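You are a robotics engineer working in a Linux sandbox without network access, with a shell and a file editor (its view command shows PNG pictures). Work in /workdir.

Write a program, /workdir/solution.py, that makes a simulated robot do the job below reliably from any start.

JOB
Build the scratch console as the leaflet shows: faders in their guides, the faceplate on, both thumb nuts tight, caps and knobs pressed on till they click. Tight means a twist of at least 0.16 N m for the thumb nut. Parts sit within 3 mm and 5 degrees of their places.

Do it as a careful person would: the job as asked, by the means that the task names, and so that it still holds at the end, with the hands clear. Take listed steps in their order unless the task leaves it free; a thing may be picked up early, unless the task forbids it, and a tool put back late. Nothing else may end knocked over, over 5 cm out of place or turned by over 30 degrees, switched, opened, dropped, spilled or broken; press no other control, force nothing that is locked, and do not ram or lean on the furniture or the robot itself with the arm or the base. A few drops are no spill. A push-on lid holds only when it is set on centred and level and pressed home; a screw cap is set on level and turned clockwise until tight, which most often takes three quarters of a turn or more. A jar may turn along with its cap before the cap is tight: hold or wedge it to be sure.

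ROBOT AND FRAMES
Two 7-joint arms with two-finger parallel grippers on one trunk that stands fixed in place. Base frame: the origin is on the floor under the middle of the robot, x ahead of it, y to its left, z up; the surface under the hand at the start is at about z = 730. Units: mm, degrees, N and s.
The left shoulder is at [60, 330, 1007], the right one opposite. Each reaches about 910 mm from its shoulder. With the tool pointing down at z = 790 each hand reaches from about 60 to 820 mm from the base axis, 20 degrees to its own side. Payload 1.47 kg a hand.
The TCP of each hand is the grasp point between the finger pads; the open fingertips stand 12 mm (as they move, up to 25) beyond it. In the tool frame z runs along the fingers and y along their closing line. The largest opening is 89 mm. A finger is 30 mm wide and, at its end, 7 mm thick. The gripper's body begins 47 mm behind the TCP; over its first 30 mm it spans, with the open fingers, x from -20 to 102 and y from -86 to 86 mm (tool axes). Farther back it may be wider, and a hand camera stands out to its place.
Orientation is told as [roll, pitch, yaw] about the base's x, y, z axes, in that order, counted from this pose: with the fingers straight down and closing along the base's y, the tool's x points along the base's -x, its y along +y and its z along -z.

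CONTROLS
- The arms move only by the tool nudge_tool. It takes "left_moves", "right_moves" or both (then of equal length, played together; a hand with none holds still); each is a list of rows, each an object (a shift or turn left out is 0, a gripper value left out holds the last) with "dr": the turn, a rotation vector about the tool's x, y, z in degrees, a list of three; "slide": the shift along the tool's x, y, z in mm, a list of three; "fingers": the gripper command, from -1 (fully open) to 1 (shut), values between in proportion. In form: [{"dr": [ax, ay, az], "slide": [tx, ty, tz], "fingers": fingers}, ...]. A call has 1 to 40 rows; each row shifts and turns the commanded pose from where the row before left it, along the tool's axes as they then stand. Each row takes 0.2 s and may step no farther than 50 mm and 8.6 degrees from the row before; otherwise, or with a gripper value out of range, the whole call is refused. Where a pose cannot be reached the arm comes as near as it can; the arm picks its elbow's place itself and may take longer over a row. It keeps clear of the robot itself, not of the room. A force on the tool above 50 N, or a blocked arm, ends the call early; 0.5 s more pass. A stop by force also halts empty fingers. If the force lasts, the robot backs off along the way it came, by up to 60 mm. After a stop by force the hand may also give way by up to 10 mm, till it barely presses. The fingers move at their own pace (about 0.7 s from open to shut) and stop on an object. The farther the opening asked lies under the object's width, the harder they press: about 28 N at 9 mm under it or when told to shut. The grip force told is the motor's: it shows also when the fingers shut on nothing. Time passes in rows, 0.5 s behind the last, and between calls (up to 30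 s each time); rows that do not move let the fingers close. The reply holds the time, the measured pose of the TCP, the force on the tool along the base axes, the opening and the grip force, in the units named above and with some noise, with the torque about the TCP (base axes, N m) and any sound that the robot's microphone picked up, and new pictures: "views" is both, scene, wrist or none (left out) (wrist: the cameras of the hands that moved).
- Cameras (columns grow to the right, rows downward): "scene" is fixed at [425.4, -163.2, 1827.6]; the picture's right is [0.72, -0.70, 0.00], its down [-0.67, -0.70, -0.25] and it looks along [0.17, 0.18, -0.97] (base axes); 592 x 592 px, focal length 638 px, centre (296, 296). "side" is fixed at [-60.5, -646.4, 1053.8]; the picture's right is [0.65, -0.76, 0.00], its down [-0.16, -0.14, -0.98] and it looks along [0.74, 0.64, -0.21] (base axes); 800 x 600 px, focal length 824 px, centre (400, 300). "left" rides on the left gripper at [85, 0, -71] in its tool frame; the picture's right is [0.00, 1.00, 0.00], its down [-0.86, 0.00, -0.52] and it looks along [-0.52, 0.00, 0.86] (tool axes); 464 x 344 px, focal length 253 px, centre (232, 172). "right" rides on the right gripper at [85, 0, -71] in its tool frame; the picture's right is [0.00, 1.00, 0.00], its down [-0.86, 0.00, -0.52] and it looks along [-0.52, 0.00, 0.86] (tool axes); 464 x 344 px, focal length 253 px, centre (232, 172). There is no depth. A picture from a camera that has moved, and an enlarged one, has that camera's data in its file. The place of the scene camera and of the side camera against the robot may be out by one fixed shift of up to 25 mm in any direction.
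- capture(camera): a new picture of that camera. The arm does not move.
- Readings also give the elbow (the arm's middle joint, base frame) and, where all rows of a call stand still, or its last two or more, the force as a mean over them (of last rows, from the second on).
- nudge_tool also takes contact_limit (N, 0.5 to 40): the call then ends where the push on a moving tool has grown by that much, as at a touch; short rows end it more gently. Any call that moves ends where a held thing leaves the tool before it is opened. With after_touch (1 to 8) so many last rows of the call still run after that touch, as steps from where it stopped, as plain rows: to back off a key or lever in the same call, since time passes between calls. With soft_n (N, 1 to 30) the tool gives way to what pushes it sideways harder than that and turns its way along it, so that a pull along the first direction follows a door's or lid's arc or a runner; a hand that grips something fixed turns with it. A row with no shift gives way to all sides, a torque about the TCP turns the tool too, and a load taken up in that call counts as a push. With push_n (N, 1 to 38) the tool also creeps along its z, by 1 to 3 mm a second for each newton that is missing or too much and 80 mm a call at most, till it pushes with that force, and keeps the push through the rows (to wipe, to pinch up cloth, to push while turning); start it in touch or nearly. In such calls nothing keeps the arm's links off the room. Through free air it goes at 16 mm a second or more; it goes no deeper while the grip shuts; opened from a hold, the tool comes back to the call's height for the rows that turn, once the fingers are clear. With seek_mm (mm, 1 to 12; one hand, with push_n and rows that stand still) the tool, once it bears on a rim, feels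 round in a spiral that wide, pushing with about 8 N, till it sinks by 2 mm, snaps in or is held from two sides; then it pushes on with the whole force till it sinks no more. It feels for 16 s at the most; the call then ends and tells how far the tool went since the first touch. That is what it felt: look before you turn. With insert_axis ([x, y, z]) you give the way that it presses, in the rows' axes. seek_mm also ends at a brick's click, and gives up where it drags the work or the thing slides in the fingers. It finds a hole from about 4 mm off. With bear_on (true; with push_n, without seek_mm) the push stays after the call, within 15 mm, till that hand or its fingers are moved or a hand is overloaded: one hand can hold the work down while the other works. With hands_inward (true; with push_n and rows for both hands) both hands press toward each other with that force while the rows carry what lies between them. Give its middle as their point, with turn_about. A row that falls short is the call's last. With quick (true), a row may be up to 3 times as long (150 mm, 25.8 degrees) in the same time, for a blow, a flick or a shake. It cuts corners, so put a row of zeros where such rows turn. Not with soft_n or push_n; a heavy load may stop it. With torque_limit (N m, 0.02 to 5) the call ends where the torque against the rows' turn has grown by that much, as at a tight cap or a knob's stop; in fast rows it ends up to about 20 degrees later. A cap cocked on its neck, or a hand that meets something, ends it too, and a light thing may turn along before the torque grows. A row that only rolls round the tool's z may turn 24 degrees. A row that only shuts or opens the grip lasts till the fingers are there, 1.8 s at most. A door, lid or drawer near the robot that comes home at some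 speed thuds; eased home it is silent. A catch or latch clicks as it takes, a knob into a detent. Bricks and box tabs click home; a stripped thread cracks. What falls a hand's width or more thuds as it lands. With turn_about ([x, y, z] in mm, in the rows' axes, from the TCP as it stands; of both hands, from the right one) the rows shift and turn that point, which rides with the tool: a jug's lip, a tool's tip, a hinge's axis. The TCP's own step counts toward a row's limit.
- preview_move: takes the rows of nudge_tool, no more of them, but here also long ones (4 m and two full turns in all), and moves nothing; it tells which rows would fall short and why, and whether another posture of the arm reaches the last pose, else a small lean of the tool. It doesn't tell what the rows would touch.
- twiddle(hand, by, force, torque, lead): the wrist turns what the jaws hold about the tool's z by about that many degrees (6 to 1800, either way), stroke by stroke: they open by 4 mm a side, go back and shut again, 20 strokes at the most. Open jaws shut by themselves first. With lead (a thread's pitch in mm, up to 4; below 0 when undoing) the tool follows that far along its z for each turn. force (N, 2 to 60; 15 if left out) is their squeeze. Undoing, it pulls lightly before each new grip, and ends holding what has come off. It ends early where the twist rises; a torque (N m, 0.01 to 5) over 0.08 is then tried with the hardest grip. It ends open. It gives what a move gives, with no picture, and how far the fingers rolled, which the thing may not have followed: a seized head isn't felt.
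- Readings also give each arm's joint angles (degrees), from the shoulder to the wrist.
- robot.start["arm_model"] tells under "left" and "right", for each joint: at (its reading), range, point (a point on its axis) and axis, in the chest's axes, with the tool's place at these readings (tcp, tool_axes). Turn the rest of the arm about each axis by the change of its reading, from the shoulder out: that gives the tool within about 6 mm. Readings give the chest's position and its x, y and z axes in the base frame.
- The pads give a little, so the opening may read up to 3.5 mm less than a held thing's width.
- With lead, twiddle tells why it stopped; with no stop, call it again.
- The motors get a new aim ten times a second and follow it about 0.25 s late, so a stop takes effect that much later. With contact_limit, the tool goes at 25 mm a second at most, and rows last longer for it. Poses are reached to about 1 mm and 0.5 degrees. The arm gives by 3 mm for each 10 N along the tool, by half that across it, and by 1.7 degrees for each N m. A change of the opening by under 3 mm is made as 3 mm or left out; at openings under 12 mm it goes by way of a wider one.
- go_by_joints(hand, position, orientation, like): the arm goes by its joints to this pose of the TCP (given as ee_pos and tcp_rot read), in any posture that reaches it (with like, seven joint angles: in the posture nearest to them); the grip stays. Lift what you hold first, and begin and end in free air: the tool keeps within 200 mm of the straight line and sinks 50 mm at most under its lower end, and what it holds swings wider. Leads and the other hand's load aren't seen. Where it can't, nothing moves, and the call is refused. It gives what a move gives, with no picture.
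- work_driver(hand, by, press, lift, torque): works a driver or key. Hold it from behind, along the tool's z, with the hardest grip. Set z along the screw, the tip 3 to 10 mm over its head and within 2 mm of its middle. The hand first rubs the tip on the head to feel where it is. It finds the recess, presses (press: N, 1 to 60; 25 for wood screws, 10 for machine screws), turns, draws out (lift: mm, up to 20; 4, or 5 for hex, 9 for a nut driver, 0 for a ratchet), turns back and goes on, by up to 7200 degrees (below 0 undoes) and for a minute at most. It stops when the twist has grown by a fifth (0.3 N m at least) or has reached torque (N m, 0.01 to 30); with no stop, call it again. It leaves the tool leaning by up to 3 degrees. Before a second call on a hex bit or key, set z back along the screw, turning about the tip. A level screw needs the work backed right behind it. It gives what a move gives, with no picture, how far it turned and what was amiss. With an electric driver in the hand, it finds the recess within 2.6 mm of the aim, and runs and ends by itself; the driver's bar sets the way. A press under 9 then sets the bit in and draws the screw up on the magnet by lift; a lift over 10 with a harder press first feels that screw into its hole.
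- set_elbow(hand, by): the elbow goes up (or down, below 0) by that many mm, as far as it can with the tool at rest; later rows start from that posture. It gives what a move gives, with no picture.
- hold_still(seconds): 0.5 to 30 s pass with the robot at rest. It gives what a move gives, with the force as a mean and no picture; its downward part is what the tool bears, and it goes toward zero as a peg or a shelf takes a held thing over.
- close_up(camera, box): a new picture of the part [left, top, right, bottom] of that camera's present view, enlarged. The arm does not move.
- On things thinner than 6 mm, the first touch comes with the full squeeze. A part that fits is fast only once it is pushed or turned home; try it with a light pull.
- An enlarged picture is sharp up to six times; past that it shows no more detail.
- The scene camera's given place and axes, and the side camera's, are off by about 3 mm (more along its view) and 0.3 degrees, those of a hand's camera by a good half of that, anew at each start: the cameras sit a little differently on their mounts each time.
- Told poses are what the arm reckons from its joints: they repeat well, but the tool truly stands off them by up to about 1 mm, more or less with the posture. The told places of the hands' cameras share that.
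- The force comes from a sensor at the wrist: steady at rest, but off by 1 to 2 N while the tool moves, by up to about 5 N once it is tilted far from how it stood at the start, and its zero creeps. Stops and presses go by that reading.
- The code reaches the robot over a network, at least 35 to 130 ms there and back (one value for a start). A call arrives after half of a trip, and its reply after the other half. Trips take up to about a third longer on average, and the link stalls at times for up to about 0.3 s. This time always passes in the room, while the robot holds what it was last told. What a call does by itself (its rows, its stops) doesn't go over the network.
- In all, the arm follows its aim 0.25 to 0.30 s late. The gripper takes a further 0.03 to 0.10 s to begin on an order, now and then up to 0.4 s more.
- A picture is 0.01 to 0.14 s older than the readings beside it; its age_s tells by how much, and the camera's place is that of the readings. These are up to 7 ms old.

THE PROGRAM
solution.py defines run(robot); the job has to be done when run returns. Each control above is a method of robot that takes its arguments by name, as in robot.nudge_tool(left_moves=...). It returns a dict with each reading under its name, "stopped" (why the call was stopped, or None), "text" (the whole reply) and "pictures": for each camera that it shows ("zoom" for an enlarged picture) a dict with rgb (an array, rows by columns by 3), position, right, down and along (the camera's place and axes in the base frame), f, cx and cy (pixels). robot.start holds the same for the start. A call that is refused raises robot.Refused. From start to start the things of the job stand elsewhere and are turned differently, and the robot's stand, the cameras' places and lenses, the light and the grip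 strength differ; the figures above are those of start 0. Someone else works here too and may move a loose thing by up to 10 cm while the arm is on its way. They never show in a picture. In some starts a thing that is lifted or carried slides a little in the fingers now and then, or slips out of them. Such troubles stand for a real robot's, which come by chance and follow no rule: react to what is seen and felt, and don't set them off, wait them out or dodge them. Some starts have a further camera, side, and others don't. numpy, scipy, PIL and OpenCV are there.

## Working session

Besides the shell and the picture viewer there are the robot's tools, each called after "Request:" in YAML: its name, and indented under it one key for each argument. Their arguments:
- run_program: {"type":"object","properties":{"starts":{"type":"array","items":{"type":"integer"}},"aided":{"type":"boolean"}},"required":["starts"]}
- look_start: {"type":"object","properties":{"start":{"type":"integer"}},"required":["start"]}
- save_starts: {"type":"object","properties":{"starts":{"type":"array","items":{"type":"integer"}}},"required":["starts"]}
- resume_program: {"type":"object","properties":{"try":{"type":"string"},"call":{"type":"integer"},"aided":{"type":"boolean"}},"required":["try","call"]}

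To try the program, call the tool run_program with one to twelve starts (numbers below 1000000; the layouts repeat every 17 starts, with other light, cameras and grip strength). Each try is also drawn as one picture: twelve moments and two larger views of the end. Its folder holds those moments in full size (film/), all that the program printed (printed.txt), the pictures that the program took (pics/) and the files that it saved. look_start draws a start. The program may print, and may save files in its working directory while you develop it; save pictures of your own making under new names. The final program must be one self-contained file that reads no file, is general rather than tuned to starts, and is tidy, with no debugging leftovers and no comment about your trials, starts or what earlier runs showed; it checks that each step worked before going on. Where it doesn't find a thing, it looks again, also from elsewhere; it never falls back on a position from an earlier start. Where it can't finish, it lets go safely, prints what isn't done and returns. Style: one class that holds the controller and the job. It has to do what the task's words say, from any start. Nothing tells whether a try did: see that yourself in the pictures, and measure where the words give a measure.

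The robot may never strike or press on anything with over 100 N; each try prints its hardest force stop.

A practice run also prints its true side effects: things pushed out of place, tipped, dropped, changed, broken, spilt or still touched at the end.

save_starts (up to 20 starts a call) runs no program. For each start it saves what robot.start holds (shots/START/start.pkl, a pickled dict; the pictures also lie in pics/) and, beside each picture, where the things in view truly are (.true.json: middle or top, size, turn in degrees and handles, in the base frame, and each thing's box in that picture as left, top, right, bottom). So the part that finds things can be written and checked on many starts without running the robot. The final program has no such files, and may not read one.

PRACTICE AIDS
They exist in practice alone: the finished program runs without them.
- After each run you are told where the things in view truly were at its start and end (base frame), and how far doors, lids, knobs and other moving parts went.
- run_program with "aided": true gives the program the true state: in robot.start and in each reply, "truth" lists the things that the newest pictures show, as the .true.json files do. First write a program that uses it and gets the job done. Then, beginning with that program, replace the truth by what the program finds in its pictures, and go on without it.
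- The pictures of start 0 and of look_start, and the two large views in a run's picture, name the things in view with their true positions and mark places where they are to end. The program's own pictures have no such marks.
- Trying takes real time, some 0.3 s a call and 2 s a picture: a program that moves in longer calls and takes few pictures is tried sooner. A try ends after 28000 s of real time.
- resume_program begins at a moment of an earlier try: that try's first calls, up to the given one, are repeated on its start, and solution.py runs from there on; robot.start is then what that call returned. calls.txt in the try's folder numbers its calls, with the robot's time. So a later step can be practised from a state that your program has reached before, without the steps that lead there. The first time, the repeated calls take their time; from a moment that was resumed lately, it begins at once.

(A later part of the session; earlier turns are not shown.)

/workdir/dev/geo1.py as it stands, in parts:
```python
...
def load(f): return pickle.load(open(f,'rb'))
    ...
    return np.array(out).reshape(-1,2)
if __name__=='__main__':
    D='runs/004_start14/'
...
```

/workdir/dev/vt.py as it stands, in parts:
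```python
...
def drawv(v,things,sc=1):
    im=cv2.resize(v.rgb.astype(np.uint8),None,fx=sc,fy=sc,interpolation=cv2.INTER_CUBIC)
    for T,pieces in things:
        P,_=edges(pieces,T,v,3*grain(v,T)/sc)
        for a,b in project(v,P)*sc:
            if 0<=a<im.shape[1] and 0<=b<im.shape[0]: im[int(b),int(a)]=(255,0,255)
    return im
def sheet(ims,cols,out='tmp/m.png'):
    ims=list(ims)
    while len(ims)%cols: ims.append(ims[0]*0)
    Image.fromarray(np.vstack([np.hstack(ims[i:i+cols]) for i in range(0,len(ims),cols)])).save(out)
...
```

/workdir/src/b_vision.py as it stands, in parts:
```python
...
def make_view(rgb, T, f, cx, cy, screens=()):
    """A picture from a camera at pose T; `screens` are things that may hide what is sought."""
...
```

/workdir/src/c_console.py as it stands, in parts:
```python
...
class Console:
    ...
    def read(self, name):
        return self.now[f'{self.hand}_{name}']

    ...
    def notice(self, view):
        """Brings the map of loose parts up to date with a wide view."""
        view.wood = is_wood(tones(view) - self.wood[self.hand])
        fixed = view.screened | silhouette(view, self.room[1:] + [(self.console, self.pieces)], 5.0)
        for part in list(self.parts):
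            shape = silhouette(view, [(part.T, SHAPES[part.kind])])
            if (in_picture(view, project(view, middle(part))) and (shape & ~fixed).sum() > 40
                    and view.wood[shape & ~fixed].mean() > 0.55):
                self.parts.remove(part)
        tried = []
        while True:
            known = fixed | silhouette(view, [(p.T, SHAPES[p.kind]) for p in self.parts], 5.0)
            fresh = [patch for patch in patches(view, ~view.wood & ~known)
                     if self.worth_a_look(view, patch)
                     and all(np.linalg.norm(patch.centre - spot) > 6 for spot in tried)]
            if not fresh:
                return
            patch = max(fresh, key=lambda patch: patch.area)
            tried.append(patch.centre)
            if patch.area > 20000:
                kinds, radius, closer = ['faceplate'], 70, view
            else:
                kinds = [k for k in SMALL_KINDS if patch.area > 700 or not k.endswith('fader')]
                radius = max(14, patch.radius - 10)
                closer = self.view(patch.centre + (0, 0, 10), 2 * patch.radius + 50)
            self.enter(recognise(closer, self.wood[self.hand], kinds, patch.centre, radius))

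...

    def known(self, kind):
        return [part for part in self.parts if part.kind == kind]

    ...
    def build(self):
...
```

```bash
        radius, azimuth = self.polar(self.console[:3, 3])
        point = self.console[:3, 3] + (0, 0, RIM) - max(radius - 580, 0) * unit(azimuth)
        self.grip(20)
        views = [self.view() for side, slope in ((100, 130), (0, 0), (0, 130), (-100, 130))
                 if self.aim(point, [slope * unit(azimuth + side) + (0, 0, 220)])]
        if len(views) < 2:
            raise RuntimeError('the console could not be seen from two sides')
        T, seat = refine(views, self.pieces, self.console, (10, 10, 0.7, 0, 0, 5),
                         np.geomspace(8, 0.7, 8), mount=(3, 3, 3, 0.4, 0.4, 0.4))
        if support(views, self.pieces, T)[0] < 0.45:
            raise RuntimeError('the console is not where it was')
        self.console, self.mount[self.hand] = T, self.mount[self.hand] @ seat
        self.calibrated.add(self.hand)

    def survey(self):
        """Maps the table, the leaflet, the console and the loose parts."""
        for self.hand in ('left', 'right'):
            self.swing(self.parking())
        self.find_console()
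        self.home, views = self.console, []
        for hand, spot in (('left', (580, 340)), ('right', (430, 30)), ('right', (740, 30)),
                           ('right', (740, -340)), ('right', (430, -340))):
            self.use(hand)
            view = self.look_down(*spot)
            if view:
                self.notice(view)
                views.append(view)
        self.table, self.room = map_room(views, self.obstacles(), self.console[0, 3] + 130)

    def find(self, kind):
        """A loose part of a kind; where none is on the map, it is looked for all over."""
        if kind == 'faceplate':
            spots = [(560, 340), (450, 200), (700, 250), (650, 500), (420, 450)]
        else:
            spots = list(itertools.product((380, 590, 790), (-420, -170, 80)))
        here = self.tool()[:2, 3]
        spots.sort(key=lambda spot: np.linalg.norm(spot - here))
        for spot in [here] + spots + [None]:
            if self.known(kind):
                return min(self.known(kind), key=lambda part: self.polar(middle(part))[0])
            view = spot is not None and self.look_down(*spot, 400 if kind == 'faceplate' else 320)
            if view:
                self.notice(view)
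        raise RuntimeError(f'no {kind} was found')

    def inspect(self, part):
        """Looks closely at a part; tells whether it lies about as the map had it."""
        self.notice(self.view())
        if part not in self.parts:
            return False
        pieces, before = SHAPES[part.kind], middle(part)
        size = np.linalg.norm(pieces[0].half)
        view = self.view(before, 2 * size + 35)
        kept = fit_level(view, pieces, part.T, 4)
        found = recognise(view, self.wood[self.hand], [part.kind], np.r_[before[:2], TABLE], 15)
        if kept.share > 0.6 and (not found or found.merit < 1.05 * kept.merit + 4):
            found = kept
        if not found:
            self.parts.remove(part)
            return False
        same = found.T[:3, 2] @ part.T[:3, 2] > 0.98
        sight = (view.T[:3, 3] - before) / np.linalg.norm(view.T[:3, 3] - before)
        part.T, part.sure = found.T, part.sure and same or abs(sight @ found.T[:3, 2]) > 0.35
        return same and found is kept and np.linalg.norm(middle(part) - before) < 6

    # ---- planning grasps

    def closing_lines(self, part, handle):
        """The headings from which a handle can be gripped, each with the width across it."""
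        if handle.corner == handle.half[0] and not lying(part):
            azimuth = self.polar(middle(part))[1]
            return [(azimuth + twist, 2 * handle.corner) for twist in range(-120, 121, 20)]
        return [(bearing(axis) + side, 2 * half) for axis, half in zip(part.T[:3, :3].T, handle.half)
                for side in (90, -90) if abs(axis[2]) < 0.6 and half < 40]

    def grasps(self, part, leans, heights, allowed=None):
        """The grasps of a part that are in reach and have room, the soundest first.

        `heights` are those of the fingers' lowest corner over the part's underside.
        """
        floor, options = apply(part.T, SKINS[part.kind])[:, 2].min(), []
        for handle in HANDLES[part.kind]:
            centre = apply(part.T, handle.centre)
            flat = np.maximum(handle.half - (handle.corner, handle.corner, 0), 2)
            spots = apply(part.T, handle.centre + flat * np.array(
                list(itertools.product(np.linspace(-0.9, 0.9, 7), repeat=3))))
            for (heading, width), lean, height, shift in itertools.product(
                    self.closing_lines(part, handle), leans, heights, (0, 3, 7, -3, -7)):
                end = centre + shift * unit(heading)
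                end[2] = floor + height + 15 * abs(np.sin(np.radians(lean)))
                tool = tool_pose(end, heading, lean) @ pose(z=-fingertip(width))
                x, _, z = ((spots - end) @ tool[:3, :3]).T
                contact = np.mean((abs(x) < 15) & (z < 0) & (z > -35))
                if contact * max(abs(x).max() / 15, 1) > 0.22:
                    cost = (abs(lean) / 40 + abs(self.twist(tool)) / 150 + abs(shift) / 15
                            - contact + (width < 8))
                    options.append((cost, (round(heading), lean), SimpleNamespace(
                        tool=tool, width=width, hold=inv(tool) @ part.T, lean=lean)))
        own = [p for p in SHAPES[part.kind] if p.half[2] > 0.5]
        reached = {}
        for _, way, grasp in sorted(options, key=lambda option: option[0]):
            if not reached.get(way, True) or allowed and not allowed(grasp):
                continue
            reached[way] = reached.get(way) or (self.reaches(grasp.tool)
                                                and self.reaches(raised(grasp.tool, 50)))
            for spare in (14, 8) if reached[way] else ():
                grasp.opening = min(grasp.width + spare, FULL_OPENING)
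                fingers = apply(grasp.tool, gripper_skin(round(grasp.width + 2)))
                if (self.room_for(grasp.tool, grasp.opening, part) >= MARGIN + (spare > 8)
                        and clearance(fingers, [(part.T, own)]) > 0.4):
                    yield grasp
                    break

    def placing(self, step, hold):
        """The part's pose in the console that leaves the hand most room, or None."""
        period = RESTS[step.kind][0][1] or 15
        best, best_score = None, -np.inf
        for yaw in range(0, 360, period):
            place = step.place @ pose(yaw=yaw)
            tool = self.console @ place @ inv(hold)
            if abs(self.twist(tool)) < 160:
                room = self.room_for(tool, 2 * HANDLES[step.kind][0].half[1] + 8)
                score = min(room, 4.0) - abs(self.twist(tool)) / 60
                if room > 0 and score > best_score and self.reaches(tool):
                    best, best_score = place, score
        return best

    def fitting_grasp(self, part, step):
        """A grasp from straight above with which an upright part can be put in its place."""
        handle = HANDLES[part.kind][0]
        height = 12.8 if part.kind.endswith('fader') else 5.5

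        def allowed(grasp):
            centred = abs(apply(grasp.hold, handle.centre)[0]) < (8 if handle.half[0] > 30 else 1)
            return (centred and grasp.width == 2 * handle.half[1]
                    and (part.kind != 'faceplate' or self.placing(step, grasp.hold) is not None))

        return next(self.grasps(part, [0], [height], allowed), None) if upright(part) else None

    def righting_grasp(self, part):
        """A steeply leaning grasp; leaning back by a right angle then stands the part up."""
        def allowed(grasp):
            return (grasp.tool @ turn(y=-90) @ grasp.hold)[2, 2] > part.T[2, 2] + 0.5

        return None if upright(part) else next(self.grasps(part, [60], [1.5], allowed), None)

    def free_spots(self, near, size, without, avoid):
        """Spots on the table with room for a part, the handiest first."""
        spots = [np.array([x, y, TABLE]) for x in range(280, 800, 25) for y in range(-600, 620, 25)]
        spots = [s for s in spots if 400 < self.polar(s)[0] < 620 and self.on_table(s, size + 70)
                 and (s[1] - self.console[1, 3]) * np.sign(self.shoulder()[1]) > -100]
        things = self.obstacles(without)[1:] + list(avoid)
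        rooms = [clearance(s[None] + (0, 0, 10), things, size + 100) - size for s in spots]
        costs = [np.linalg.norm(s - near) / 4 + abs(self.polar(s)[0] - 520) / 4 - room
                 for s, room in zip(spots, rooms)]
        return [spots[i] for i in np.argsort(costs) if rooms[i] > 20]

    def setting_down(self, part, hold, tool, width, avoid=()):
        """The tool's pose that sets a held part on a free spot, leaning as `tool` does, or None.

        It is turned so that the next grasp there, to stand it up or to fit it, has room.
        """
        size = np.linalg.norm(SHAPES[part.kind][0].half[:2])
        rest = set_on_level(part.kind, pose(*-(tool @ hold)[:3, 3]) @ tool @ hold)
        drop = TABLE + GRAZE + 0.3 - apply(pose(z=TABLE) @ rest @ inv(hold),
                                           gripper_skin(round(width)))[:, 2].min()
        fallback = None
        for spot in self.free_spots(middle(part), size, part, avoid)[:30:2]:
            azimuth = self.polar(spot)[1]
            twists = sorted(range(-120, 121, 30), key=lambda t: abs(t - self.twist(tool)))
            for twist in twists:
                T = pose(*spot, azimuth + twist - heading_of(tool)) @ rest
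                goal = raised(T, max(drop, 0)) @ inv(hold)
                if (self.room_for(goal, min(width + 14, FULL_OPENING), part) < MARGIN
                        or not self.reaches(goal) or not self.reaches(raised(goal, 60))):
                    continue
                fallback = goal if fallback is None else fallback
                if self.has_next_grasp(part, T):
                    return goal
        return fallback

    def has_next_grasp(self, part, T):
        before, part.T = part.T, T
        handy = (self.room_for(tool_pose(middle(part) + (0, 0, 20), bearing(T[:3, 0])), 60, part) > 4
                 if upright(part) else self.righting_grasp(part) is not None)
        part.T = before
        return handy

    def moving_plan(self, part, avoid=()):
        """A grasp and a place to set the part down: stood up if it can be, else just handier."""
        righting = self.righting_grasp(part) if part.sure or not lying(part) else None
        plain = self.grasps(part, (0, 15, 30, 45, -15, -30), (2.0, 6.0, 12.8, 26.0))
        for grasp in itertools.chain([righting] if righting else [], itertools.islice(plain, 4)):
            tool = grasp.tool @ turn(y=-90) if grasp is righting else grasp.tool
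            goal = self.setting_down(part, grasp.hold, tool, grasp.width, avoid)
            if goal is not None:
                return grasp, goal
        raise RuntimeError(f'the {part.kind} cannot be gripped where it lies')

    # ---- handling parts

    def pick(self, part, grasp):
        """Takes a part; tells False, with nothing touched, if it does not lie as planned for."""
        self.grip(grasp.opening)
        self.travel(raised(grasp.tool, 50))
        before = middle(part), part.T
        if not self.inspect(part):
            return False
        round_part = SHAPES[part.kind][0].corner == SHAPES[part.kind][0].half[0] and not lying(part)
        if round_part:
            part.T = pose(*part.T[:3, 3] - before[1][:3, 3]) @ before[1]
        goal = part.T @ inv(grasp.hold)
        if self.room_for(goal, grasp.opening, part) < MARGIN - 1.5:
            return False
        if self.feel(raised(goal, 8)) or (self.feel(goal, 3) and distance(self.tool(), goal) > 2.5):
            self.rise(50)
            raise RuntimeError(f'the fingers met something on the way to the {part.kind}')
        self.grip(0)
        hold = inv(self.tool()) @ part.T
        part.hold = pose(hold[0, 3] - grasp.hold[0, 3], 0, hold[2, 3] - grasp.hold[2, 3]) @ grasp.hold
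        part.width = grasp.width
        self.parts.remove(part)
        self.held = part
        self.check_grip()
        self.rise(30)
        self.check_grip()
        return True

    def gripping(self):
        width = self.held.width
        return max(width - 4, 1) < self.read('opening') < width + 3

    def check_grip(self):
        if not self.gripping():
            raise RuntimeError(f'the {self.held.kind} is not between the fingers')

    def check_hold(self):
        """Sees how the held part sits in the fingers; gives how far it has slid and tipped."""
        self.check_grip()
        part, tool, pieces = self.held, self.tool(), SHAPES[self.held.kind]
        centre = apply(part.hold, HANDLES[part.kind][0].centre)
        view = self.view(apply(tool, centre), 2.4 * np.linalg.norm(pieces[0].half) + 25)
        view.screens.pop()
        best, best_share = part.hold, 0.0
        for slide, tip in ((0, 0), (4, 0), (0, 12), (0, -12), (8, 0), (4, 25), (4, -25)):
            T = tool @ pose(*centre + (0, 0, slide)) @ turn(y=tip) @ pose(*-centre) @ part.hold
            T, _ = refine([view], pieces, T, (1, 0.2, 3, 0.2, 6, 0.3), (3, 2, 1.2, 0.8, 0.6, 0.5),
                          tool[:3, :3])
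            share = support([view], pieces, T)[0]
            if share > best_share + 0.08:
                best, best_share = inv(tool) @ T, share
        moved = distance(best, part.hold), angle_between(best, part.hold)
        part.hold = best
        return moved

    def put_down(self, goal):
        part = self.held
        self.travel(raised(goal, 25))
        self.check_grip()
        if not self.feel(raised(goal, 4)):
            self.feel(goal, 2, 3)
        self.release(min(part.width + 14, FULL_OPENING))
        part.T = self.tool() @ part.hold
        part.T = raised(part.T, TABLE - apply(part.T, SKINS[part.kind])[:, 2].min())
        self.parts.append(part)
        self.rise(50)

    def release(self, opening):
        self.held = None
        self.grip(opening)

    def move_aside(self, part, avoid=()):
        grasp, goal = self.moving_plan(part, avoid)
        if self.pick(part, grasp):
            self.put_down(goal @ grasp.hold @ inv(part.hold))

    def fetch(self, step):
        """Takes the part for a step from straight above, first standing it up if need be."""
        for _ in range(12):
            part = self.find(step.kind)
            grasp = self.fitting_grasp(part, step)
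            if grasp:
                if self.pick(part, grasp):
                    return
                continue
            ends = [side * 95 * part.T[:3, 2] + (0, 0, 150) for side in (1, -1)]
            if lying(part) and not part.sure and self.aim(middle(part), ends):
                self.inspect(part)
            else:
                self.move_aside(part)
        raise RuntimeError(f'the {step.kind} could not be taken')

    # ---- moving the console

    def strain(self, console):
        """How far the places in a console lie outside the reach of the hand that fills them."""
        radii = [self.polar(apply(console, step.place[:3, 3]), self.hand_for(step))[0]
                 for step in STEPS[len(self.done):]]
        return max(max(radii) - REACH, 330 - min(radii), 0)

    def lane(self, shift):
        x, y, _ = shift @ self.console[:3, :3] / 2
        return self.console, [piece('block', x, y, 125 + abs(x), 100 + abs(y), 3, SHAFT_TOP)]

    def in_lane(self, shift):
        return [part for part in self.parts
                if clearance(apply(part.T, SKINS[part.kind]), [self.lane(shift)]) < 12]

    def bring_within_reach(self):
        """Draws the console nearer, with its lane cleared first, till all places can be reached."""
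        def cost(shift):
            goal = pose(*shift) @ self.console
            corners = apply(goal, list(itertools.product((-125, 125), (-100, 100), [0])))
            if (not all(self.on_table(corner, 20) for corner in corners)
                    or clearance(apply(goal, SKINS['chassis']), self.room[1:]) < 20):
                return np.inf
            return (10 * self.strain(goal) + np.linalg.norm(shift)
                    + sum(900 if p.kind == 'faceplate' else 100 for p in self.in_lane(shift)))

        for _ in range(10):
            if self.strain(self.console) < 8:
                return
            shift = min((length * unit(bearing(self.console[:3, 0]) + side) for side, length in
                         itertools.product(range(0, 360, 90), range(20, 261, 15))), key=cost)
            in_lane = self.in_lane(shift)
            self.use('left' if in_lane and in_lane[0].kind == 'faceplate' else 'right')
            if in_lane:
                self.move_aside(in_lane[0], [self.lane(shift)])
            else:
                self.haul(shift)
        raise RuntimeError('the console could not be brought within reach')

    def haul(self, shift):
        """Slides the console by its leading wall or, with the faceplate on, by the meter."""
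        side = round(bearing(shift @ self.console[:3, :3]) / 90) * 90
        if self.plate_on():
            point, width = np.array([0, 0, DECK + 4]), 30 if side % 180 else 68
        else:
            point, width = unit(side) * (123.5, 98.5, 0) + (0, 0, GUIDE), 3
        holds = [tool_pose(point + (0, 0, fingertip(width)), side + quarter) for quarter in (90, -90)]
        options = [(hand, hold) for hand in ('right', 'left') for hold in holds
                   if all(self.reaches(pose(*way) @ self.console @ hold, hand)
                          for way in ((0, 0, 50), shift, shift + (0, 0, 50)))]
        if not options:
            raise RuntimeError('the console is out of reach')
        hand, hold = options[0]
        self.use(hand)
        self.grip(width + 14)
        self.travel(raised(self.console @ hold, 50))
        view = self.view()
        if not self.fit_console(view):
            return self.find_console()
        self.notice(view)
        if self.in_lane(shift):
            return
        if self.feel(self.console @ hold):
            raise RuntimeError('the fingers met something on the way to the console')
        self.grip(0)
        start = self.tool()
        if abs(self.read('opening') - width) < 4:
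            self.feel(pose(*shift) @ start, 5, 32)
        self.console = pose(*(self.tool() - start)[:2, 3]) @ self.console
        self.grip(width + 14)
        self.rise(50)
        if not self.fit_console(self.view()):
            self.find_console()

    def put_console_back(self):
        for _ in range(3):
            shift = (self.home - self.console)[:3, 3] * (1, 1, 0)
            if np.linalg.norm(shift) < 25:
                return
            self.haul(shift)

    # ---- fitting parts

    @staticmethod
    def hand_for(step):
        return 'left' if step.kind == 'faceplate' else 'right'

    def height(self, step):
        """How far the held part stands above its seat."""
        return (self.tool() @ self.held.hold - self.console @ step.place)[2, 3]

    def insert(self, step):
        """Brings the held part over its place and feels it onto its guide, stud or shaft."""
        place = self.placing(step, self.held.hold)
        if place is None:
            raise RuntimeError(f'the place of the {step.kind} is out of reach')

        def above(height):
            return raised(self.console @ place, height) @ inv(self.held.hold)

        self.travel(above(SHAFT_TOP + 28 - place[2, 3]))
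        if step.kind != 'faceplate' and not self.fit_console(self.view()):
            self.find_console()
            raise RuntimeError('the console was moved')
        slid, tipped = self.check_hold()
        if slid > 6 or tipped > 8:
            raise RuntimeError(f'the {step.kind} slid in the fingers')
        if self.feel(above(step.travel + 10)) or self.feel(above(step.travel + 3), 3):
            raise RuntimeError(f'the {step.kind} met something above its place')
        self.feel(above(-1), 1.5, 3)
        entered = {'thumb nut': step.travel - 0.5}.get(step.kind, 4.0 if self.plate_on() else 2.0)
        for _ in range(3):
            if self.height(step) < entered:
                return
            self.nudge([{}] * 10, push_n=8, seek_mm=4)
        raise RuntimeError(f'the {step.kind} did not go in')

    def press(self, force):
        self.feel(raised(self.tool(), -12), 0.6, force)

    def click_on(self, step):
        for force in (17, 24):
            if 'snap' not in self.heard and 'click' not in self.heard:
                self.press(force)
        if 'snap' not in self.heard and 'click' not in self.heard:
            raise RuntimeError(f'the {step.kind} did not click')

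    def tighten(self):
        self.held = None
        for _ in range(4):
            stopped = self.command('twiddle', hand=self.hand, by=1080, force=15, torque=0.22,
                                   lead=1)['stopped']
            if stopped and 'torque asked for' in stopped:
                return
            if stopped:
                break
        raise RuntimeError('the thumb nut did not come tight')

    def confirm(self, step):
        """Sees that a part which has been let go sits in its place."""
        T = self.console @ step.place
        view = self.view(apply(T, SHAPES[step.kind][0].centre),
                         2 * np.linalg.norm(SHAPES[step.kind][0].half) + 35)
        view.screens.append((self.console, self.pieces))
        fitted, _ = refine([view], SHAPES[step.kind], T, (0.7, 0.7, 3, 2, 2, 2),
                           (3, 2, 1.2, 0.8, 0.6))
        share = support([view], SHAPES[step.kind], fitted)[0]
        if share < 0.4 or distance(fitted, T) > 2.8 or angle_between(fitted, T) > 4.5:
            raise RuntimeError(f'the {step.kind} does not sit in its place')

    def fit(self, step):
        if 'right' not in self.calibrated:
            self.calibrate()
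        self.bring_within_reach()
        self.use(self.hand_for(step))
        if self.hand not in self.calibrated:
            self.calibrate()
        self.fetch(step)
        self.heard, opening = '', self.held.width + 8
        self.insert(step)
        if step.kind == 'thumb nut':
            self.tighten()
        elif self.plate_on():
            self.click_on(step)
        else:
            self.press(6)
        self.release(opening)
        self.rise(45)
        self.confirm(step)
        self.pieces += step.pieces
        self.done.append(step)

    # ---- the job

    def recover(self):
        """Frees the hand after a mishap: what it still holds goes back on the table."""
        part = self.held
        if part and not self.gripping():
            self.release(max(self.read('opening') + 10, 30))
        if self.room_with_load(self.tool()) < 20:
            self.rise(40)
        if self.held:
            self.check_hold()
            part.T = self.tool() @ part.hold
            self.put_down(self.setting_down(part, part.hold, self.tool(), part.width))

    def attempt(self, action, *arguments):
        """Runs a step, again after each mishap; gives the last mishap if it never works."""
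        trouble = None
        for _ in range(6):
            try:
                if trouble:
                    self.recover()
                action(*arguments)
                return None
            except (RuntimeError, self.robot.Refused) as error:
                trouble = str(error)
        return trouble

    def build(self):
        trouble = self.attempt(self.survey)
        for step in STEPS:
            trouble = trouble or self.attempt(self.fit, step)
        if trouble:
            self.attempt(self.recover)
            print(f'Stopped: {trouble}. Not fitted:',
                  ', '.join(step.kind for step in STEPS[len(self.done):]))
        elif self.attempt(self.put_console_back):
            print('The console is built, but could not be slid back to where it stood.')
        else:
            print('The console is built.')
        self.attempt(self.travel, self.parking())


def run(robot):
    Console(robot).build()
E
cat > dev/footer.py <<'E'


# ======================= DEV FOOTER (never in the final file) =======================
import time as _t, pickle as _p, traceback as _tb, os as _os
from PIL import Image as _I
np.set_printoptions(suppress=True, precision=1, linewidth=200)
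_LOG = open('log.txt', 'w'); _D = [0]; _C = [None]; _N = [0]
def _log(*a): print('  ' * _D[0] + ' '.join(str(x) for x in a), file=_LOG, flush=True)
def _s(x):
    if isinstance(x, np.ndarray) and x.shape == (4, 4):
        return '<%.1f %.1f %.1f | x%.1f up%.2f>' % (*x[:3, 3], bearing(x[:3, 0]), x[2, 2])
    if isinstance(x, SimpleNamespace):
        d = vars(x)
        if 'rgb' in d: return 'view%d' % d.get('n', -1)
        if 'lean' in d: return 'grasp(%s w%.0f o%.0f l%d)' % (_s(x.tool), x.width, d.get('opening', 0), x.lean)
        if 'place' in d: return x.kind
        if 'T' in d: return '%s%s%s' % (d.get('kind', ''), _s(x.T), ' %.2f/%.0f' % (x.share, x.merit) if 'share' in d else '')
        return 'ns'
    if isinstance(x, (tuple, list)): return '(' + ','.join(_s(y) for y in x[:4]) + ')'
    if isinstance(x, float): return '%.2f' % x
    return str(x)
def _state(c):
    return '@%s F%s o%.1f t%.0f' % (_s(c.tool()), np.array(c.read('ft_force')), c.read('opening'), c.now['clock'])
def _wrap(name, quiet=False):
    f = getattr(Console, name)
    def g(self, *a, **k):
        if not quiet: _log(name, *[_s(x) for x in a], k or '')
        _D[0] += 1; t0 = _t.process_time()
        try:
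            r = f(self, *a, **k)
        except Exception as e:
            _D[0] -= 1
            if not getattr(e, 'seen', 0):
                e.seen = 1; _log('!!', name, repr(e), _state(self), self.read('joint angles'))
                print('!! t%.0f %s: %s' % (self.now['clock'], name, str(e)[:90]))
                if not isinstance(e, RuntimeError): _log(_tb.format_exc())
            raise
        _D[0] -= 1; dt = _t.process_time() - t0
        if quiet == 'state': _log(name, *[_s(x) for x in a], '->', _s(r), _state(self))
        elif quiet == 'joints': _log(name, *[_s(x) for x in a], _state(self), np.round(self.read('joint angles')).astype(int))
        elif quiet or r is not None: _log(name, '->', _s(r), 'cpu%.1f' % dt if dt > 1 else '')
        return r
    setattr(Console, name, g)
for _n in _LOUD:
    if hasattr(Console, _n): _wrap(_n)
for _n in ('feel', 'grip'): _wrap(_n, 'state')
for _n in ('travel', 'swing'): _wrap(_n, 'joints')
for _n in ('fitting_grasp', 'moving_plan', 'placing', 'fit_console', 'check_hold', 'height', 'find'): _wrap(_n, True)
_cmd = Console.command
def _command(self, control, **a):
    _C[0] = self; r = _cmd(self, control, **a); _N[0] += 1
    known = ('clock', 'left_', 'right_', 'chest', 'truth', 'stops so far', 'left joints', 'right joints')
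    ex = [l[:110] for l in r['text'].split('\n') if l.strip() and not l.startswith(known) and 'as was asked' not in l]
    if control not in ('capture', 'close_up') and (ex or 'seek_mm' in a): _log('>> call', _N[0], ex, _state(self))
    self.truth = r.get('truth') or getattr(self, 'truth', None)
    return r
Console.command = _command
_V = []
_view = Console.view
def _viewd(self, *a, **k):
    v = _view(self, *a, **k); v.n = len(_V); v.fits = []; v.meta = dict(hand=self.hand, wood=self.wood.get(self.hand), console=self.console, done=len(self.done), truth=getattr(self, 'truth', None), tool=self.tool(), opening=self.read('opening')); _V.append(v); return v
Console.view = _viewd
_refine, _support, _recognise = refine, support, recognise
_Q = [0]
def support(views, pieces, T):
    r = _support(views, pieces, T)
    if not _Q[0]:
        _log('support', _s(views), _s(T), '%.2f %.0f' % r)
        for v in views: v.fits.append((T, list(pieces)))
    return r
def refine(*a, **k):
    r = _refine(*a, **k)
    if k.get('mount'): _log('seat', r[1][:3, 3], np.round(turn_vector(r[1]), 2).tolist())
    return r
_locate = locate
def locate(*a, **k):
    _Q[0] += 1
    try: r = _locate(*a, **k)
    finally: _Q[0] -= 1
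    if not _Q[0] and r: _log('locate', _s(a[0]), _s(r[0])); a[0].fits.append((r[0].T, list(a[1])))
    return r
def recognise(view, wood, kinds, centre, radius, *a, **k):
    _Q[0] += 1
    try: r = _recognise(view, wood, kinds, centre, radius, *a, **k)
    finally: _Q[0] -= 1
    _log('recognise', _s(view), centre, '%.0f' % radius, '->', _s(r))
    if r: view.fits.append((r.T, SHAPES[r.kind]))
    return r
_run = run
def run(robot):
    t0 = _t.time()
    try: _run(robot)
    finally:
        out = []
        for v in _V:
            d = {k: x for k, x in vars(v).items() if k not in ('soft', 'screened', 'wood')}
            d['rgb'] = cv2.imencode('.png', v.rgb.astype(np.uint8))[1]; out.append(d)
        _p.dump(out, open('views.pkl', 'wb'))
        print('calls %d views %d clock %.0f cpu %.0f real %.0f' % (_N[0], len(_V), _C[0].now['clock'], _t.process_time(), _t.time() - t0))
E
cat > dev/build.sh <<'E'
#!/bin/bash
# dev/build.sh        -> final file;  dev/build.sh dev [extra.py] -> with the logging footer
cd /workdir
cat src/a_model.py src/b_vision.py src/c_*.py > solution.py
if [ "$1" = dev ]; then
  echo "
_LOUD = 'survey find_console calibrate fit fetch pick put_down move_aside inspect haul insert click_on tighten confirm recover reset_posture put_console_back search_console look_down'.split()" >> solution.py
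  cat dev/footer.py >> solution.py
  [ -n "$2" ] && cat "$2" >> solution.py
fi
python3 -c "import ast;ast.parse(open('solution.py').read())"
E
chmod +x dev/build.sh; dev/build.sh dev; cd tmp && python3 -c "exec(open('../solution.py').read())"; wc -l ../src/*
```

```text
  288 ../src/a_model.py
  361 ../src/b_vision.py
  850 ../src/c_console.py
 1499 total
```

```bash
cd /workdir && python3 - <<'E'
c=open('src/c_console.py').read()
c=c.replace("self.parts.remove(part)","self.forget(part)")
c=c.replace("if part not in self.parts:","if not any(p is part for p in self.parts):")
c=c.replace('''    def known(self, kind):''','''    def forget(self, part):
        self.parts = [p for p in self.parts if p is not part]

    def known(self, kind):''')
c=c.replace("for part in list(self.parts):","for part in self.parts:")
open('src/c_console.py','w').write(c)
E
cat > dev/sv.py <<'E'
"""sv.py RUNDIR n1 n2 ... : sheet of logged views with their fits -> tmp/m.png"""
from vt import *
def loadviews(D):
    V=[]
    for d in pickle.load(open(D+'/views.pkl','rb')):
        v=make_view(cv2.imdecode(d['rgb'],1),d['T'],d['f'],*d['centre'],d['screens']); v.fits=d['fits']; v.meta=d['meta']; v.n=d['n']; V.append(v)
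    return V
if __name__=='__main__':
    D=glob.glob('runs/%s*'%sys.argv[1])[0]; V=loadviews(D); ims=[]
    for a in sys.argv[2:]:
        raw=a.endswith('r'); a=a.rstrip('r')
        for n in (range(int(a.split('-')[0]),int(a.split('-')[1])+1) if '-' in a else [int(a)]):
            if n>=len(V): continue
            v=V[n]; im=cv2.resize(drawv(v,[] if raw else v.fits[-3:]),(464,344)); cv2.putText(im,str(n),(4,16),0,0.55,(255,255,0),2); ims.append(im)
    if len(ims)>9: ims=[cv2.resize(i,None,fx=.7,fy=.7,interpolation=cv2.INTER_AREA) for i in ims]
    sheet(ims,min(len(ims),3) if len(ims)<=9 else 4 if len(ims)<=16 else 5)
E
dev/build.sh dev
```

```text
(no output)
```

Request:
run_program:
  starts: [0]
  aided: true

```text
start 0: the program ran to its end; ended at 1071 s after 409 calls; force stops 0; side effects: none; picture: runs/013_start0/film.png
truly, at the start (base frame, mm): channel fader middle [546.0, -285.0, 751.0], turned 167.0 degrees; channel fader middle [478.0, -3.0, 751.0], turned -42.0 degrees; crossfader middle [797.0, -221.0, 751.0], turned -42.0 degrees; faceplate middle [665.0, 322.0, 740.0], turned -173.0 degrees; channel fader cap middle [570.0, -144.0, 736.0], turned 129.0 degrees; channel fader cap middle [602.0, -300.0, 736.0], turned 147.0 degrees; crossfader cap middle [700.0, -309.0, 736.0], turned 80.0 degrees; thumb nut middle [651.0, -85.0, 739.0], turned 5.0 degrees; thumb nut middle [743.0, -111.0, 739.0], turned -20.0 degrees; filter knob middle [463.0, -317.0, 740.0], turned -91.0 degrees; master knob middle [706.0, -235.0, 740.0], turned -176.0 degrees; filter knob middle [725.0, -191.0, 740.0], turned 47.0 degrees; console chassis middle [680.0, 50.0, 773.0], turned -90.0 degrees
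truly, at the end (base frame, mm): channel fader middle [512.0, -8.0, 794.0], turned 89.0 degrees; channel fader middle [513.0, 102.0, 794.0], turned -91.0 degrees; crossfader middle [437.0, 48.0, 794.0], turned 0.0 degrees; faceplate middle [521.0, 47.0, 806.0], turned -91.0 degrees; channel fader cap middle [513.0, 102.0, 812.0], turned -92.0 degrees; channel fader cap middle [554.0, -174.0, 739.0], turned 79.0 degrees; crossfader cap middle [700.0, -309.0, 736.0], turned 80.0 degrees; thumb nut middle [624.0, -35.0, 807.0], turned -82.0 degrees; thumb nut middle [417.0, 128.0, 807.0], turned -47.0 degrees; filter knob middle [463.0, -317.0, 740.0], turned -91.0 degrees; master knob middle [706.0, -235.0, 740.0], turned -176.0 degrees; filter knob middle [725.0, -191.0, 740.0], turned 47.0 degrees
!! t808 confirm: the channel cap does not sit in its place
!! t883 insert: the channel cap met something above its place
!! t914 insert: the channel cap met something above its place
!! t943 insert: the channel cap met something above its place
!! t1025 insert: the channel cap did not go in
!! t1056 insert: the channel cap met something above its place
Stopped: the channel cap met something above its place. Not fitted: channel cap, channel cap, crossfader cap, filter knob, master knob, filter knob
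calls 409 views 109 clock 1071 cpu 50 real 889
```

```bash
cd /workdir && wc -l runs/013_start0/log.txt; cut -c1-170 runs/013_start0/log.txt | sed -n 1,150p | grep -v -e '^ *grip' -e look_down
```

```text
752 runs/013_start0/log.txt
survey 
  swing <435.8 467.0 1000.0 | x20.0 up-1.00> @<436.0 467.3 999.8 | x20.1 up-1.00> F[0.1 0.  0.1] o88.8 t4 [-18 -14  -1 126   0  68   0]
  swing <436.1 -466.6 1000.0 | x-20.0 up-1.00> @<436.4 -466.1 999.6 | x-20.1 up-1.00> F[0.  0.1 0. ] o88.8 t7 [-20 -14   0 127   0  68   0]
  find_console 
      travel <586.2 -19.3 1025.8 | x30.5 up-0.87> @<586.2 -19.9 1027.7 | x30.1 up-0.86> F[-0.3  0.   0. ] o19.6 t13 [  7   6  24 112  -4  32   3]
    locate view0 <682.3 51.1 730.2 | x-0.3 up1.00> 0.70/579
  travel <436.1 -466.6 1000.0 | x-20.0 up-1.00> @<437.4 -467.0 1001.2 | x-20.0 up-1.00> F[0.  0.2 0. ] o19.6 t18 [-17 -14  -2 126  -1  68   1]
    travel <542.6 338.4 1026.4 | x1.1 up-0.87> @<541.7 338.5 1027.0 | x1.2 up-0.87> F[ 0.9  0.4 -0.3] o19.6 t22 [ -8 -19   6 138   4  31  -3]
  recognise view1 [661.7 325.8 730. ] 70 -> faceplate<665.2 325.7 730.3 | x-82.4 up1.00> 0.65/208
  travel <435.8 467.0 1000.0 | x20.0 up-1.00> @<436.7 467.6 999.9 | x20.0 up-1.00> F[0.2 0.  0. ] o19.6 t25 [-18 -14  -2 127   0  68   0]
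    travel <401.8 3.2 1025.8 | x44.2 up-0.87> @<400.1 3.0 1025.6 | x44.6 up-0.87> F[ 0.  -0.1  0.1] o19.6 t29 [ 18 -22  25 138  17  32 -13]
  recognise view3 [479.9  -2.7 730. ] 33 -> channel fader<479.8 -2.8 730.2 | x47.9 up1.00> 0.98/157
  recognise view4 [ 548.5 -289.1  730. ] 37 -> channel fader<547.5 -287.5 730.2 | x76.6 up1.00> 0.93/174
  recognise view5 [ 744.6 -113.7  730. ] 14 -> thumb nut<746.1 -113.5 730.1 | x-0.0 up1.00> 0.69/36
  recognise view6 [652.8 -86.2 730. ] 14 -> thumb nut<653.2 -86.1 730.1 | x-0.0 up1.00> 0.70/36
  recognise view7 [ 571.4 -144.5  730. ] 14 -> channel cap<579.8 -140.0 736.1 | x-65.3 up0.00> 0.99/47
    travel <705.4 12.2 1025.8 | x27.9 up-0.87> @<705.6 11.9 1025.1 | x27.6 up-0.87> F[-0.5  0.3  0.3] o19.6 t44 [ 13  31  20  78 -15  43   8]
  recognise view9 [ 796.6 -223.2  730. ] 43 -> crossfader<797.9 -222.7 730.2 | x47.5 up1.00> 0.93/198
  recognise view10 [ 699.4 -307.4  730. ] 14 -> crossfader cap<709.5 -313.4 736.1 | x-15.4 up-0.00> 0.99/70
  recognise view11 [ 704.2 -236.   730. ] 14 -> master knob<706.0 -237.1 730.1 | x-0.0 up1.00> 0.97/91
  recognise view12 [ 726.2 -191.2  730. ] 14 -> filter knob<725.1 -192.4 730.1 | x0.0 up1.00> 0.96/92
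    travel <701.1 -338.9 1025.8 | x-0.9 up-0.87> @<702.4 -338.9 1024.9 | x-0.5 up-0.87> F[-0.3  0.6  0. ] o19.6 t58 [-11  12  10 104  -3  34   2]
    travel <397.1 -319.2 1025.8 | x-31.6 up-0.87> @<396.5 -317.5 1026.8 | x-31.9 up-0.87> F[-0.2  0.7 -0.2] o19.6 t61 [ -7 -49  17 155  -7  50  43]
  recognise view15 [ 603.2 -300.6  730. ] 14 -> channel cap<609.3 -292.5 736.1 | x-109.3 up0.00> 0.70/28
  recognise view16 [ 464.4 -318.   730. ] 14 -> filter knob<463.1 -317.6 730.0 | x0.0 up1.00> 1.00/83
fit channel fader 
  calibrate 
    travel <513.1 -2.9 945.4 | x121.5 up-1.00> @<512.0 -1.6 945.6 | x121.5 up-1.00> F[ 0.3 -0.1  0.3] o19.6 t72 [ 28  18  10  98  -3  64 -83]
    travel <516.0 -27.4 912.0 | x1.5 up-0.87> @<516.0 -28.1 912.2 | x1.7 up-0.87> F[0.  0.6 0.3] o19.6 t76 [ 46   6 -10 128 -38  26  66]
    travel <592.3 -3.4 945.4 | x31.5 up-1.00> @<592.5 -3.4 945.9 | x31.5 up-1.00> F[0.  0.4 0.4] o19.6 t79 [30 32  2 77 -1 72  1]
    travel <558.1 -74.5 945.4 | x-58.5 up-1.00> @<557.8 -74.5 946.4 | x-58.4 up-1.00> F[0.  0.3 0.4] o19.6 t83 [ 40  18 -15  97   5  65  82]
    seat [0.6 0.9 3.1] [0.09, -0.06, -0.11]
    support (view17,view18,view19,view20) <681.2 49.5 730.1 | x-0.1 up1.00> 0.78 7552
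  move_aside channel fader<479.8 -2.8 730.2 | x47.9 up1.00> 0.98/157 ((<681.2 49.5 730.1 | x-0.1 up1.00>,(ns))) 
    moving_plan -> (grasp(<479.8 -2.8 748.6 | x-42.1 up-1.00> w77 o89 l0),<430.0 -175.0 748.4 | x-67.3 up-1.00>) 
    pick channel fader<479.8 -2.8 730.2 | x47.9 up1.00> 0.98/157 grasp(<479.8 -2.8 748.6 | x-42.1 up-1.00> w77 o89 l0) 
      travel <479.8 -2.8 798.6 | x-42.1 up-1.00> @<479.8 -2.7 797.9 | x-42.3 up-1.00> F[0.  0.5 0.5] o88.3 t88 [ 45  25  -8 114   5  42  77]
      inspect channel fader<479.8 -2.8 730.2 | x47.9 up1.00> 0.98/157 
        support (view22) <478.3 -3.0 729.5 | x48.0 up1.00> 0.96 407
        recognise view22 [479.8  -2.8 730. ] 15 -> channel fader<478.2 -2.9 729.4 | x48.0 up1.00> 0.96/186
      inspect -> True 
      feel <478.3 -3.0 755.9 | x-42.0 up-1.00> -> False @<478.9 -3.3 755.4 | x-41.8 up-1.00> F[-0.1  0.3  0.6] o88.3 t91
      feel <478.3 -3.0 747.9 | x-42.0 up-1.00> 3 -> False @<478.2 -2.6 748.1 | x-41.8 up-1.00> F[0.  0.4 0.4] o88.3 t93
    pick -> True 
    put_down <429.9 -174.8 748.7 | x-67.3 up-1.00> 
      travel <429.9 -174.8 773.7 | x-67.3 up-1.00> @<429.8 -174.8 773.6 | x-67.1 up-1.00> F[0.4 0.3 0. ] o78.0 t98 [ 39  10 -16 143   6  28  85]
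      feel <429.9 -174.8 752.7 | x-67.3 up-1.00> -> False @<429.9 -175.1 752.7 | x-67.0 up-1.00> F[0.1 0.3 0. ] o78.0 t100
      feel <429.9 -174.8 748.7 | x-67.3 up-1.00> 2 3 -> False @<430.0 -175.1 748.5 | x-67.5 up-1.00> F[ 0.   0.3 -0.1] o78.0 t102
  haul [-170.     0.3    0. ] 
    travel <557.7 49.7 858.9 | x-90.1 up-1.00> @<558.0 49.7 859.1 | x-90.1 up-1.00> F[0.2 0.1 0.3] o16.8 t109 [ 48  37 -14  84  10  60 122]
      support (view23) <680.6 50.1 729.7 | x-0.2 up1.00> 0.79 1234
    fit_console -> True 
    feel <557.1 50.5 808.6 | x-90.2 up-1.00> -> False @<556.9 50.9 808.6 | x-90.1 up-1.00> F[0.1 0.1 0.4] o16.8 t113
    feel <387.2 51.1 808.8 | x-90.1 up-1.00> 5 32 -> False @<397.4 48.8 812.3 | x-90.8 up-1.00> F[17.  -1.3  2. ] o2.8 t122
      support (view24) <521.0 46.9 729.8 | x-1.0 up1.00> 0.85 1205
    fit_console -> True 
  fetch channel fader 
    find -> channel fader<430.2 -175.5 730.1 | x22.5 up1.00> 0.98/157 
    fitting_grasp -> grasp(<430.1 -175.5 767.8 | x22.5 up-1.00> w23 o37 l0) 
    pick channel fader<430.2 -175.5 730.1 | x22.5 up1.00> 0.98/157 grasp(<430.1 -175.5 767.8 | x22.5 up-1.00> w23 o37 l0) 
      travel <430.1 -175.5 817.8 | x22.5 up-1.00> @<429.5 -176.0 817.5 | x22.6 up-1.00> F[0.  0.  0.2] o36.8 t132 [ 39   2 -16 143   1  35  -1]
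      inspect channel fader<430.2 -175.5 730.1 | x22.5 up1.00> 0.98/157 
        support (view26) <430.2 -176.0 729.6 | x22.6 up1.00> 0.98 407
        recognise view26 [ 430.1 -175.5  730. ] 15 -> channel fader<430.1 -176.0 729.6 | x22.5 up1.00> 0.98/194
      inspect -> True 
      feel <430.1 -176.0 775.4 | x22.6 up-1.00> -> False @<430.1 -175.4 774.4 | x22.6 up-1.00> F[-0.1  0.   0.5] o36.8 t135
      feel <430.1 -176.0 767.4 | x22.6 up-1.00> 3 -> False @<430.7 -176.0 768.1 | x22.5 up-1.00> F[0.  0.3 0.2] o36.8 t137
    pick -> True 
  insert channel fader 
    placing -> <-8.0 55.0 43.2 | x0.0 up1.00> 
    travel <514.6 101.9 882.4 | x-1.0 up-1.00> @<514.5 101.6 883.9 | x-1.0 up-1.00> F[0.1 0.2 0. ] o23.9 t142 [ 52  35 -12  83   8  63  40]
      support (view27) <521.2 46.5 729.6 | x-0.9 up1.00> 0.89 1502
    fit_console -> True 
      support (view28) <513.8 101.7 845.2 | x-1.0 up1.00> 0.94 311
      support (view28) <514.3 101.6 843.9 | x-1.0 up1.00> 0.90 319
      support (view28) <514.5 101.6 844.0 | x-1.1 up1.00> 0.89 318
      support (view28) <511.5 101.7 846.7 | x-0.9 up0.97> 0.81 261
      support (view28) <513.1 101.7 838.6 | x-1.0 up1.00> 0.61 324
      support (view28) <519.1 101.7 842.6 | x-1.3 up0.87> 0.59 205
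      support (view28) <509.9 101.7 844.2 | x-0.8 up0.92> 0.73 259
    check_hold -> (0.31,0.64) 
    feel <515.2 101.9 832.6 | x-0.9 up-1.00> -> False @<515.4 101.5 832.4 | x-1.0 up-1.00> F[-0.1  0.1  0.3] o23.9 t146
    feel <515.2 101.9 825.6 | x-0.9 up-1.00> 3 -> False @<515.1 102.1 825.9 | x-1.0 up-1.00> F[-0.2  0.2 -0.1] o23.9 t148
    feel <515.2 101.9 810.5 | x-0.9 up-1.00> 1.50 3 -> True @<515.3 102.1 820.3 | x-0.5 up-1.00> F[-0.5 -0.4  0.7] o23.9 t150
    height -> 8.82 
    >> call 75 ['the right tool went since the first touch: [-0.5, -0.8, -8.7]', 'stopped in row 10 (right hand): it sank and bears again, or is held from two sides; the 
    height -> -0.39 
  feel <514.6 101.5 799.1 | x-0.9 up-1.00> 0.60 6 -> True @<514.8 101.7 811.1 | x-0.9 up-1.00> F[-0.4  0.   1. ] o23.9 t155
  confirm channel fader 
    support (view29) <514.6 101.5 773.1 | x-0.8 up1.00> 0.97 376
fit channel fader 
  fetch channel fader 
    find -> channel fader<547.5 -287.5 730.2 | x76.6 up1.00> 0.93/174 
    fitting_grasp -> grasp(<547.5 -287.5 768.0 | x76.6 up-1.00> w23 o37 l0) 
    pick channel fader<547.5 -287.5 730.2 | x76.6 up1.00> 0.93/174 grasp(<547.5 -287.5 768.0 | x76.6 up-1.00> w23 o37 l0) 
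      travel <547.5 -287.5 818.0 | x76.6 up-1.00> @<546.7 -287.5 817.0 | x76.7 up-1.00> F[-0.1 -0.1  0.4] o36.8 t164 [ 13  16  -8 124   3  40 -74]
      inspect channel fader<547.5 -287.5 730.2 | x76.6 up1.00> 0.93/174 
        support (view31) <547.2 -285.2 730.0 | x77.1 up1.00> 0.91 400
        recognise view31 [ 547.5 -287.5  730. ] 15 -> channel fader<547.1 -285.2 729.9 | x77.1 up1.00> 0.91/165
      inspect -> True 
      feel <547.2 -285.2 775.8 | x77.1 up-1.00> -> False @<548.1 -285.1 776.3 | x76.7 up-1.00> F[0.  0.3 0.2] o36.8 t167
      feel <547.2 -285.2 767.8 | x77.1 up-1.00> 3 -> False @<547.1 -285.2 767.7 | x77.2 up-1.00> F[0.1 0.3 0.3] o36.8 t169
    pick -> True 
  insert channel fader 
    placing -> <-8.0 -55.0 43.2 | x0.0 up1.00> 
    travel <512.3 -8.4 881.4 | x-0.9 up-1.00> @<512.3 -8.7 881.3 | x-0.9 up-1.00> F[ 0.2  0.2 -0.1] o23.9 t175 [ 48  22 -14 104   7  55  32]
      support (view32) <521.2 46.2 729.6 | x-0.8 up1.00> 0.88 1691
    fit_console -> True 
      support (view33) <511.9 -8.8 843.4 | x-1.1 up1.00> 0.97 308
      support (view33) <511.8 -8.8 843.3 | x-1.1 up1.00> 0.96 308
      support (view33) <512.8 -8.8 842.3 | x-1.0 up1.00> 0.89 315
      support (view33) <509.7 -8.7 844.5 | x-0.9 up0.98> 0.81 259
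      support (view33) <511.9 -8.7 838.4 | x-1.1 up1.00> 0.64 321
      support (view33) <517.4 -8.7 840.7 | x-1.1 up0.87> 0.60 205
      support (view33) <507.4 -8.6 841.3 | x-1.0 up0.92> 0.71 252
    check_hold -> (0.44,0.20) 
    feel <512.8 -8.4 831.8 | x-0.6 up-1.00> -> False @<513.2 -8.3 832.3 | x-0.9 up-1.00> F[0.  0.2 0.1] o23.9 t178
    feel <512.8 -8.4 824.8 | x-0.6 up-1.00> 3 -> False @<513.1 -8.2 824.9 | x-0.4 up-1.00> F[0.  0.2 0. ] o23.9 t180
    feel <512.8 -8.4 809.7 | x-0.6 up-1.00> 1.50 3 -> True @<513.1 -8.3 819.4 | x-0.4 up-1.00> F[-0.6 -0.1  0.2] o23.9 t182
    height -> 8.68 
    >> call 94 ['the right tool went since the first touch: [-0.3, -0.3, -8.5]', 'stopped in row 10 (right hand): it sank and bears again, or is held from two sides; the 
    height -> -0.02 
  feel <512.5 -8.2 798.7 | x-0.7 up-1.00> 0.60 6 -> True @<512.7 -8.0 810.7 | x-0.8 up-1.00> F[-0.3  0.1  0.7] o23.9 t186
```

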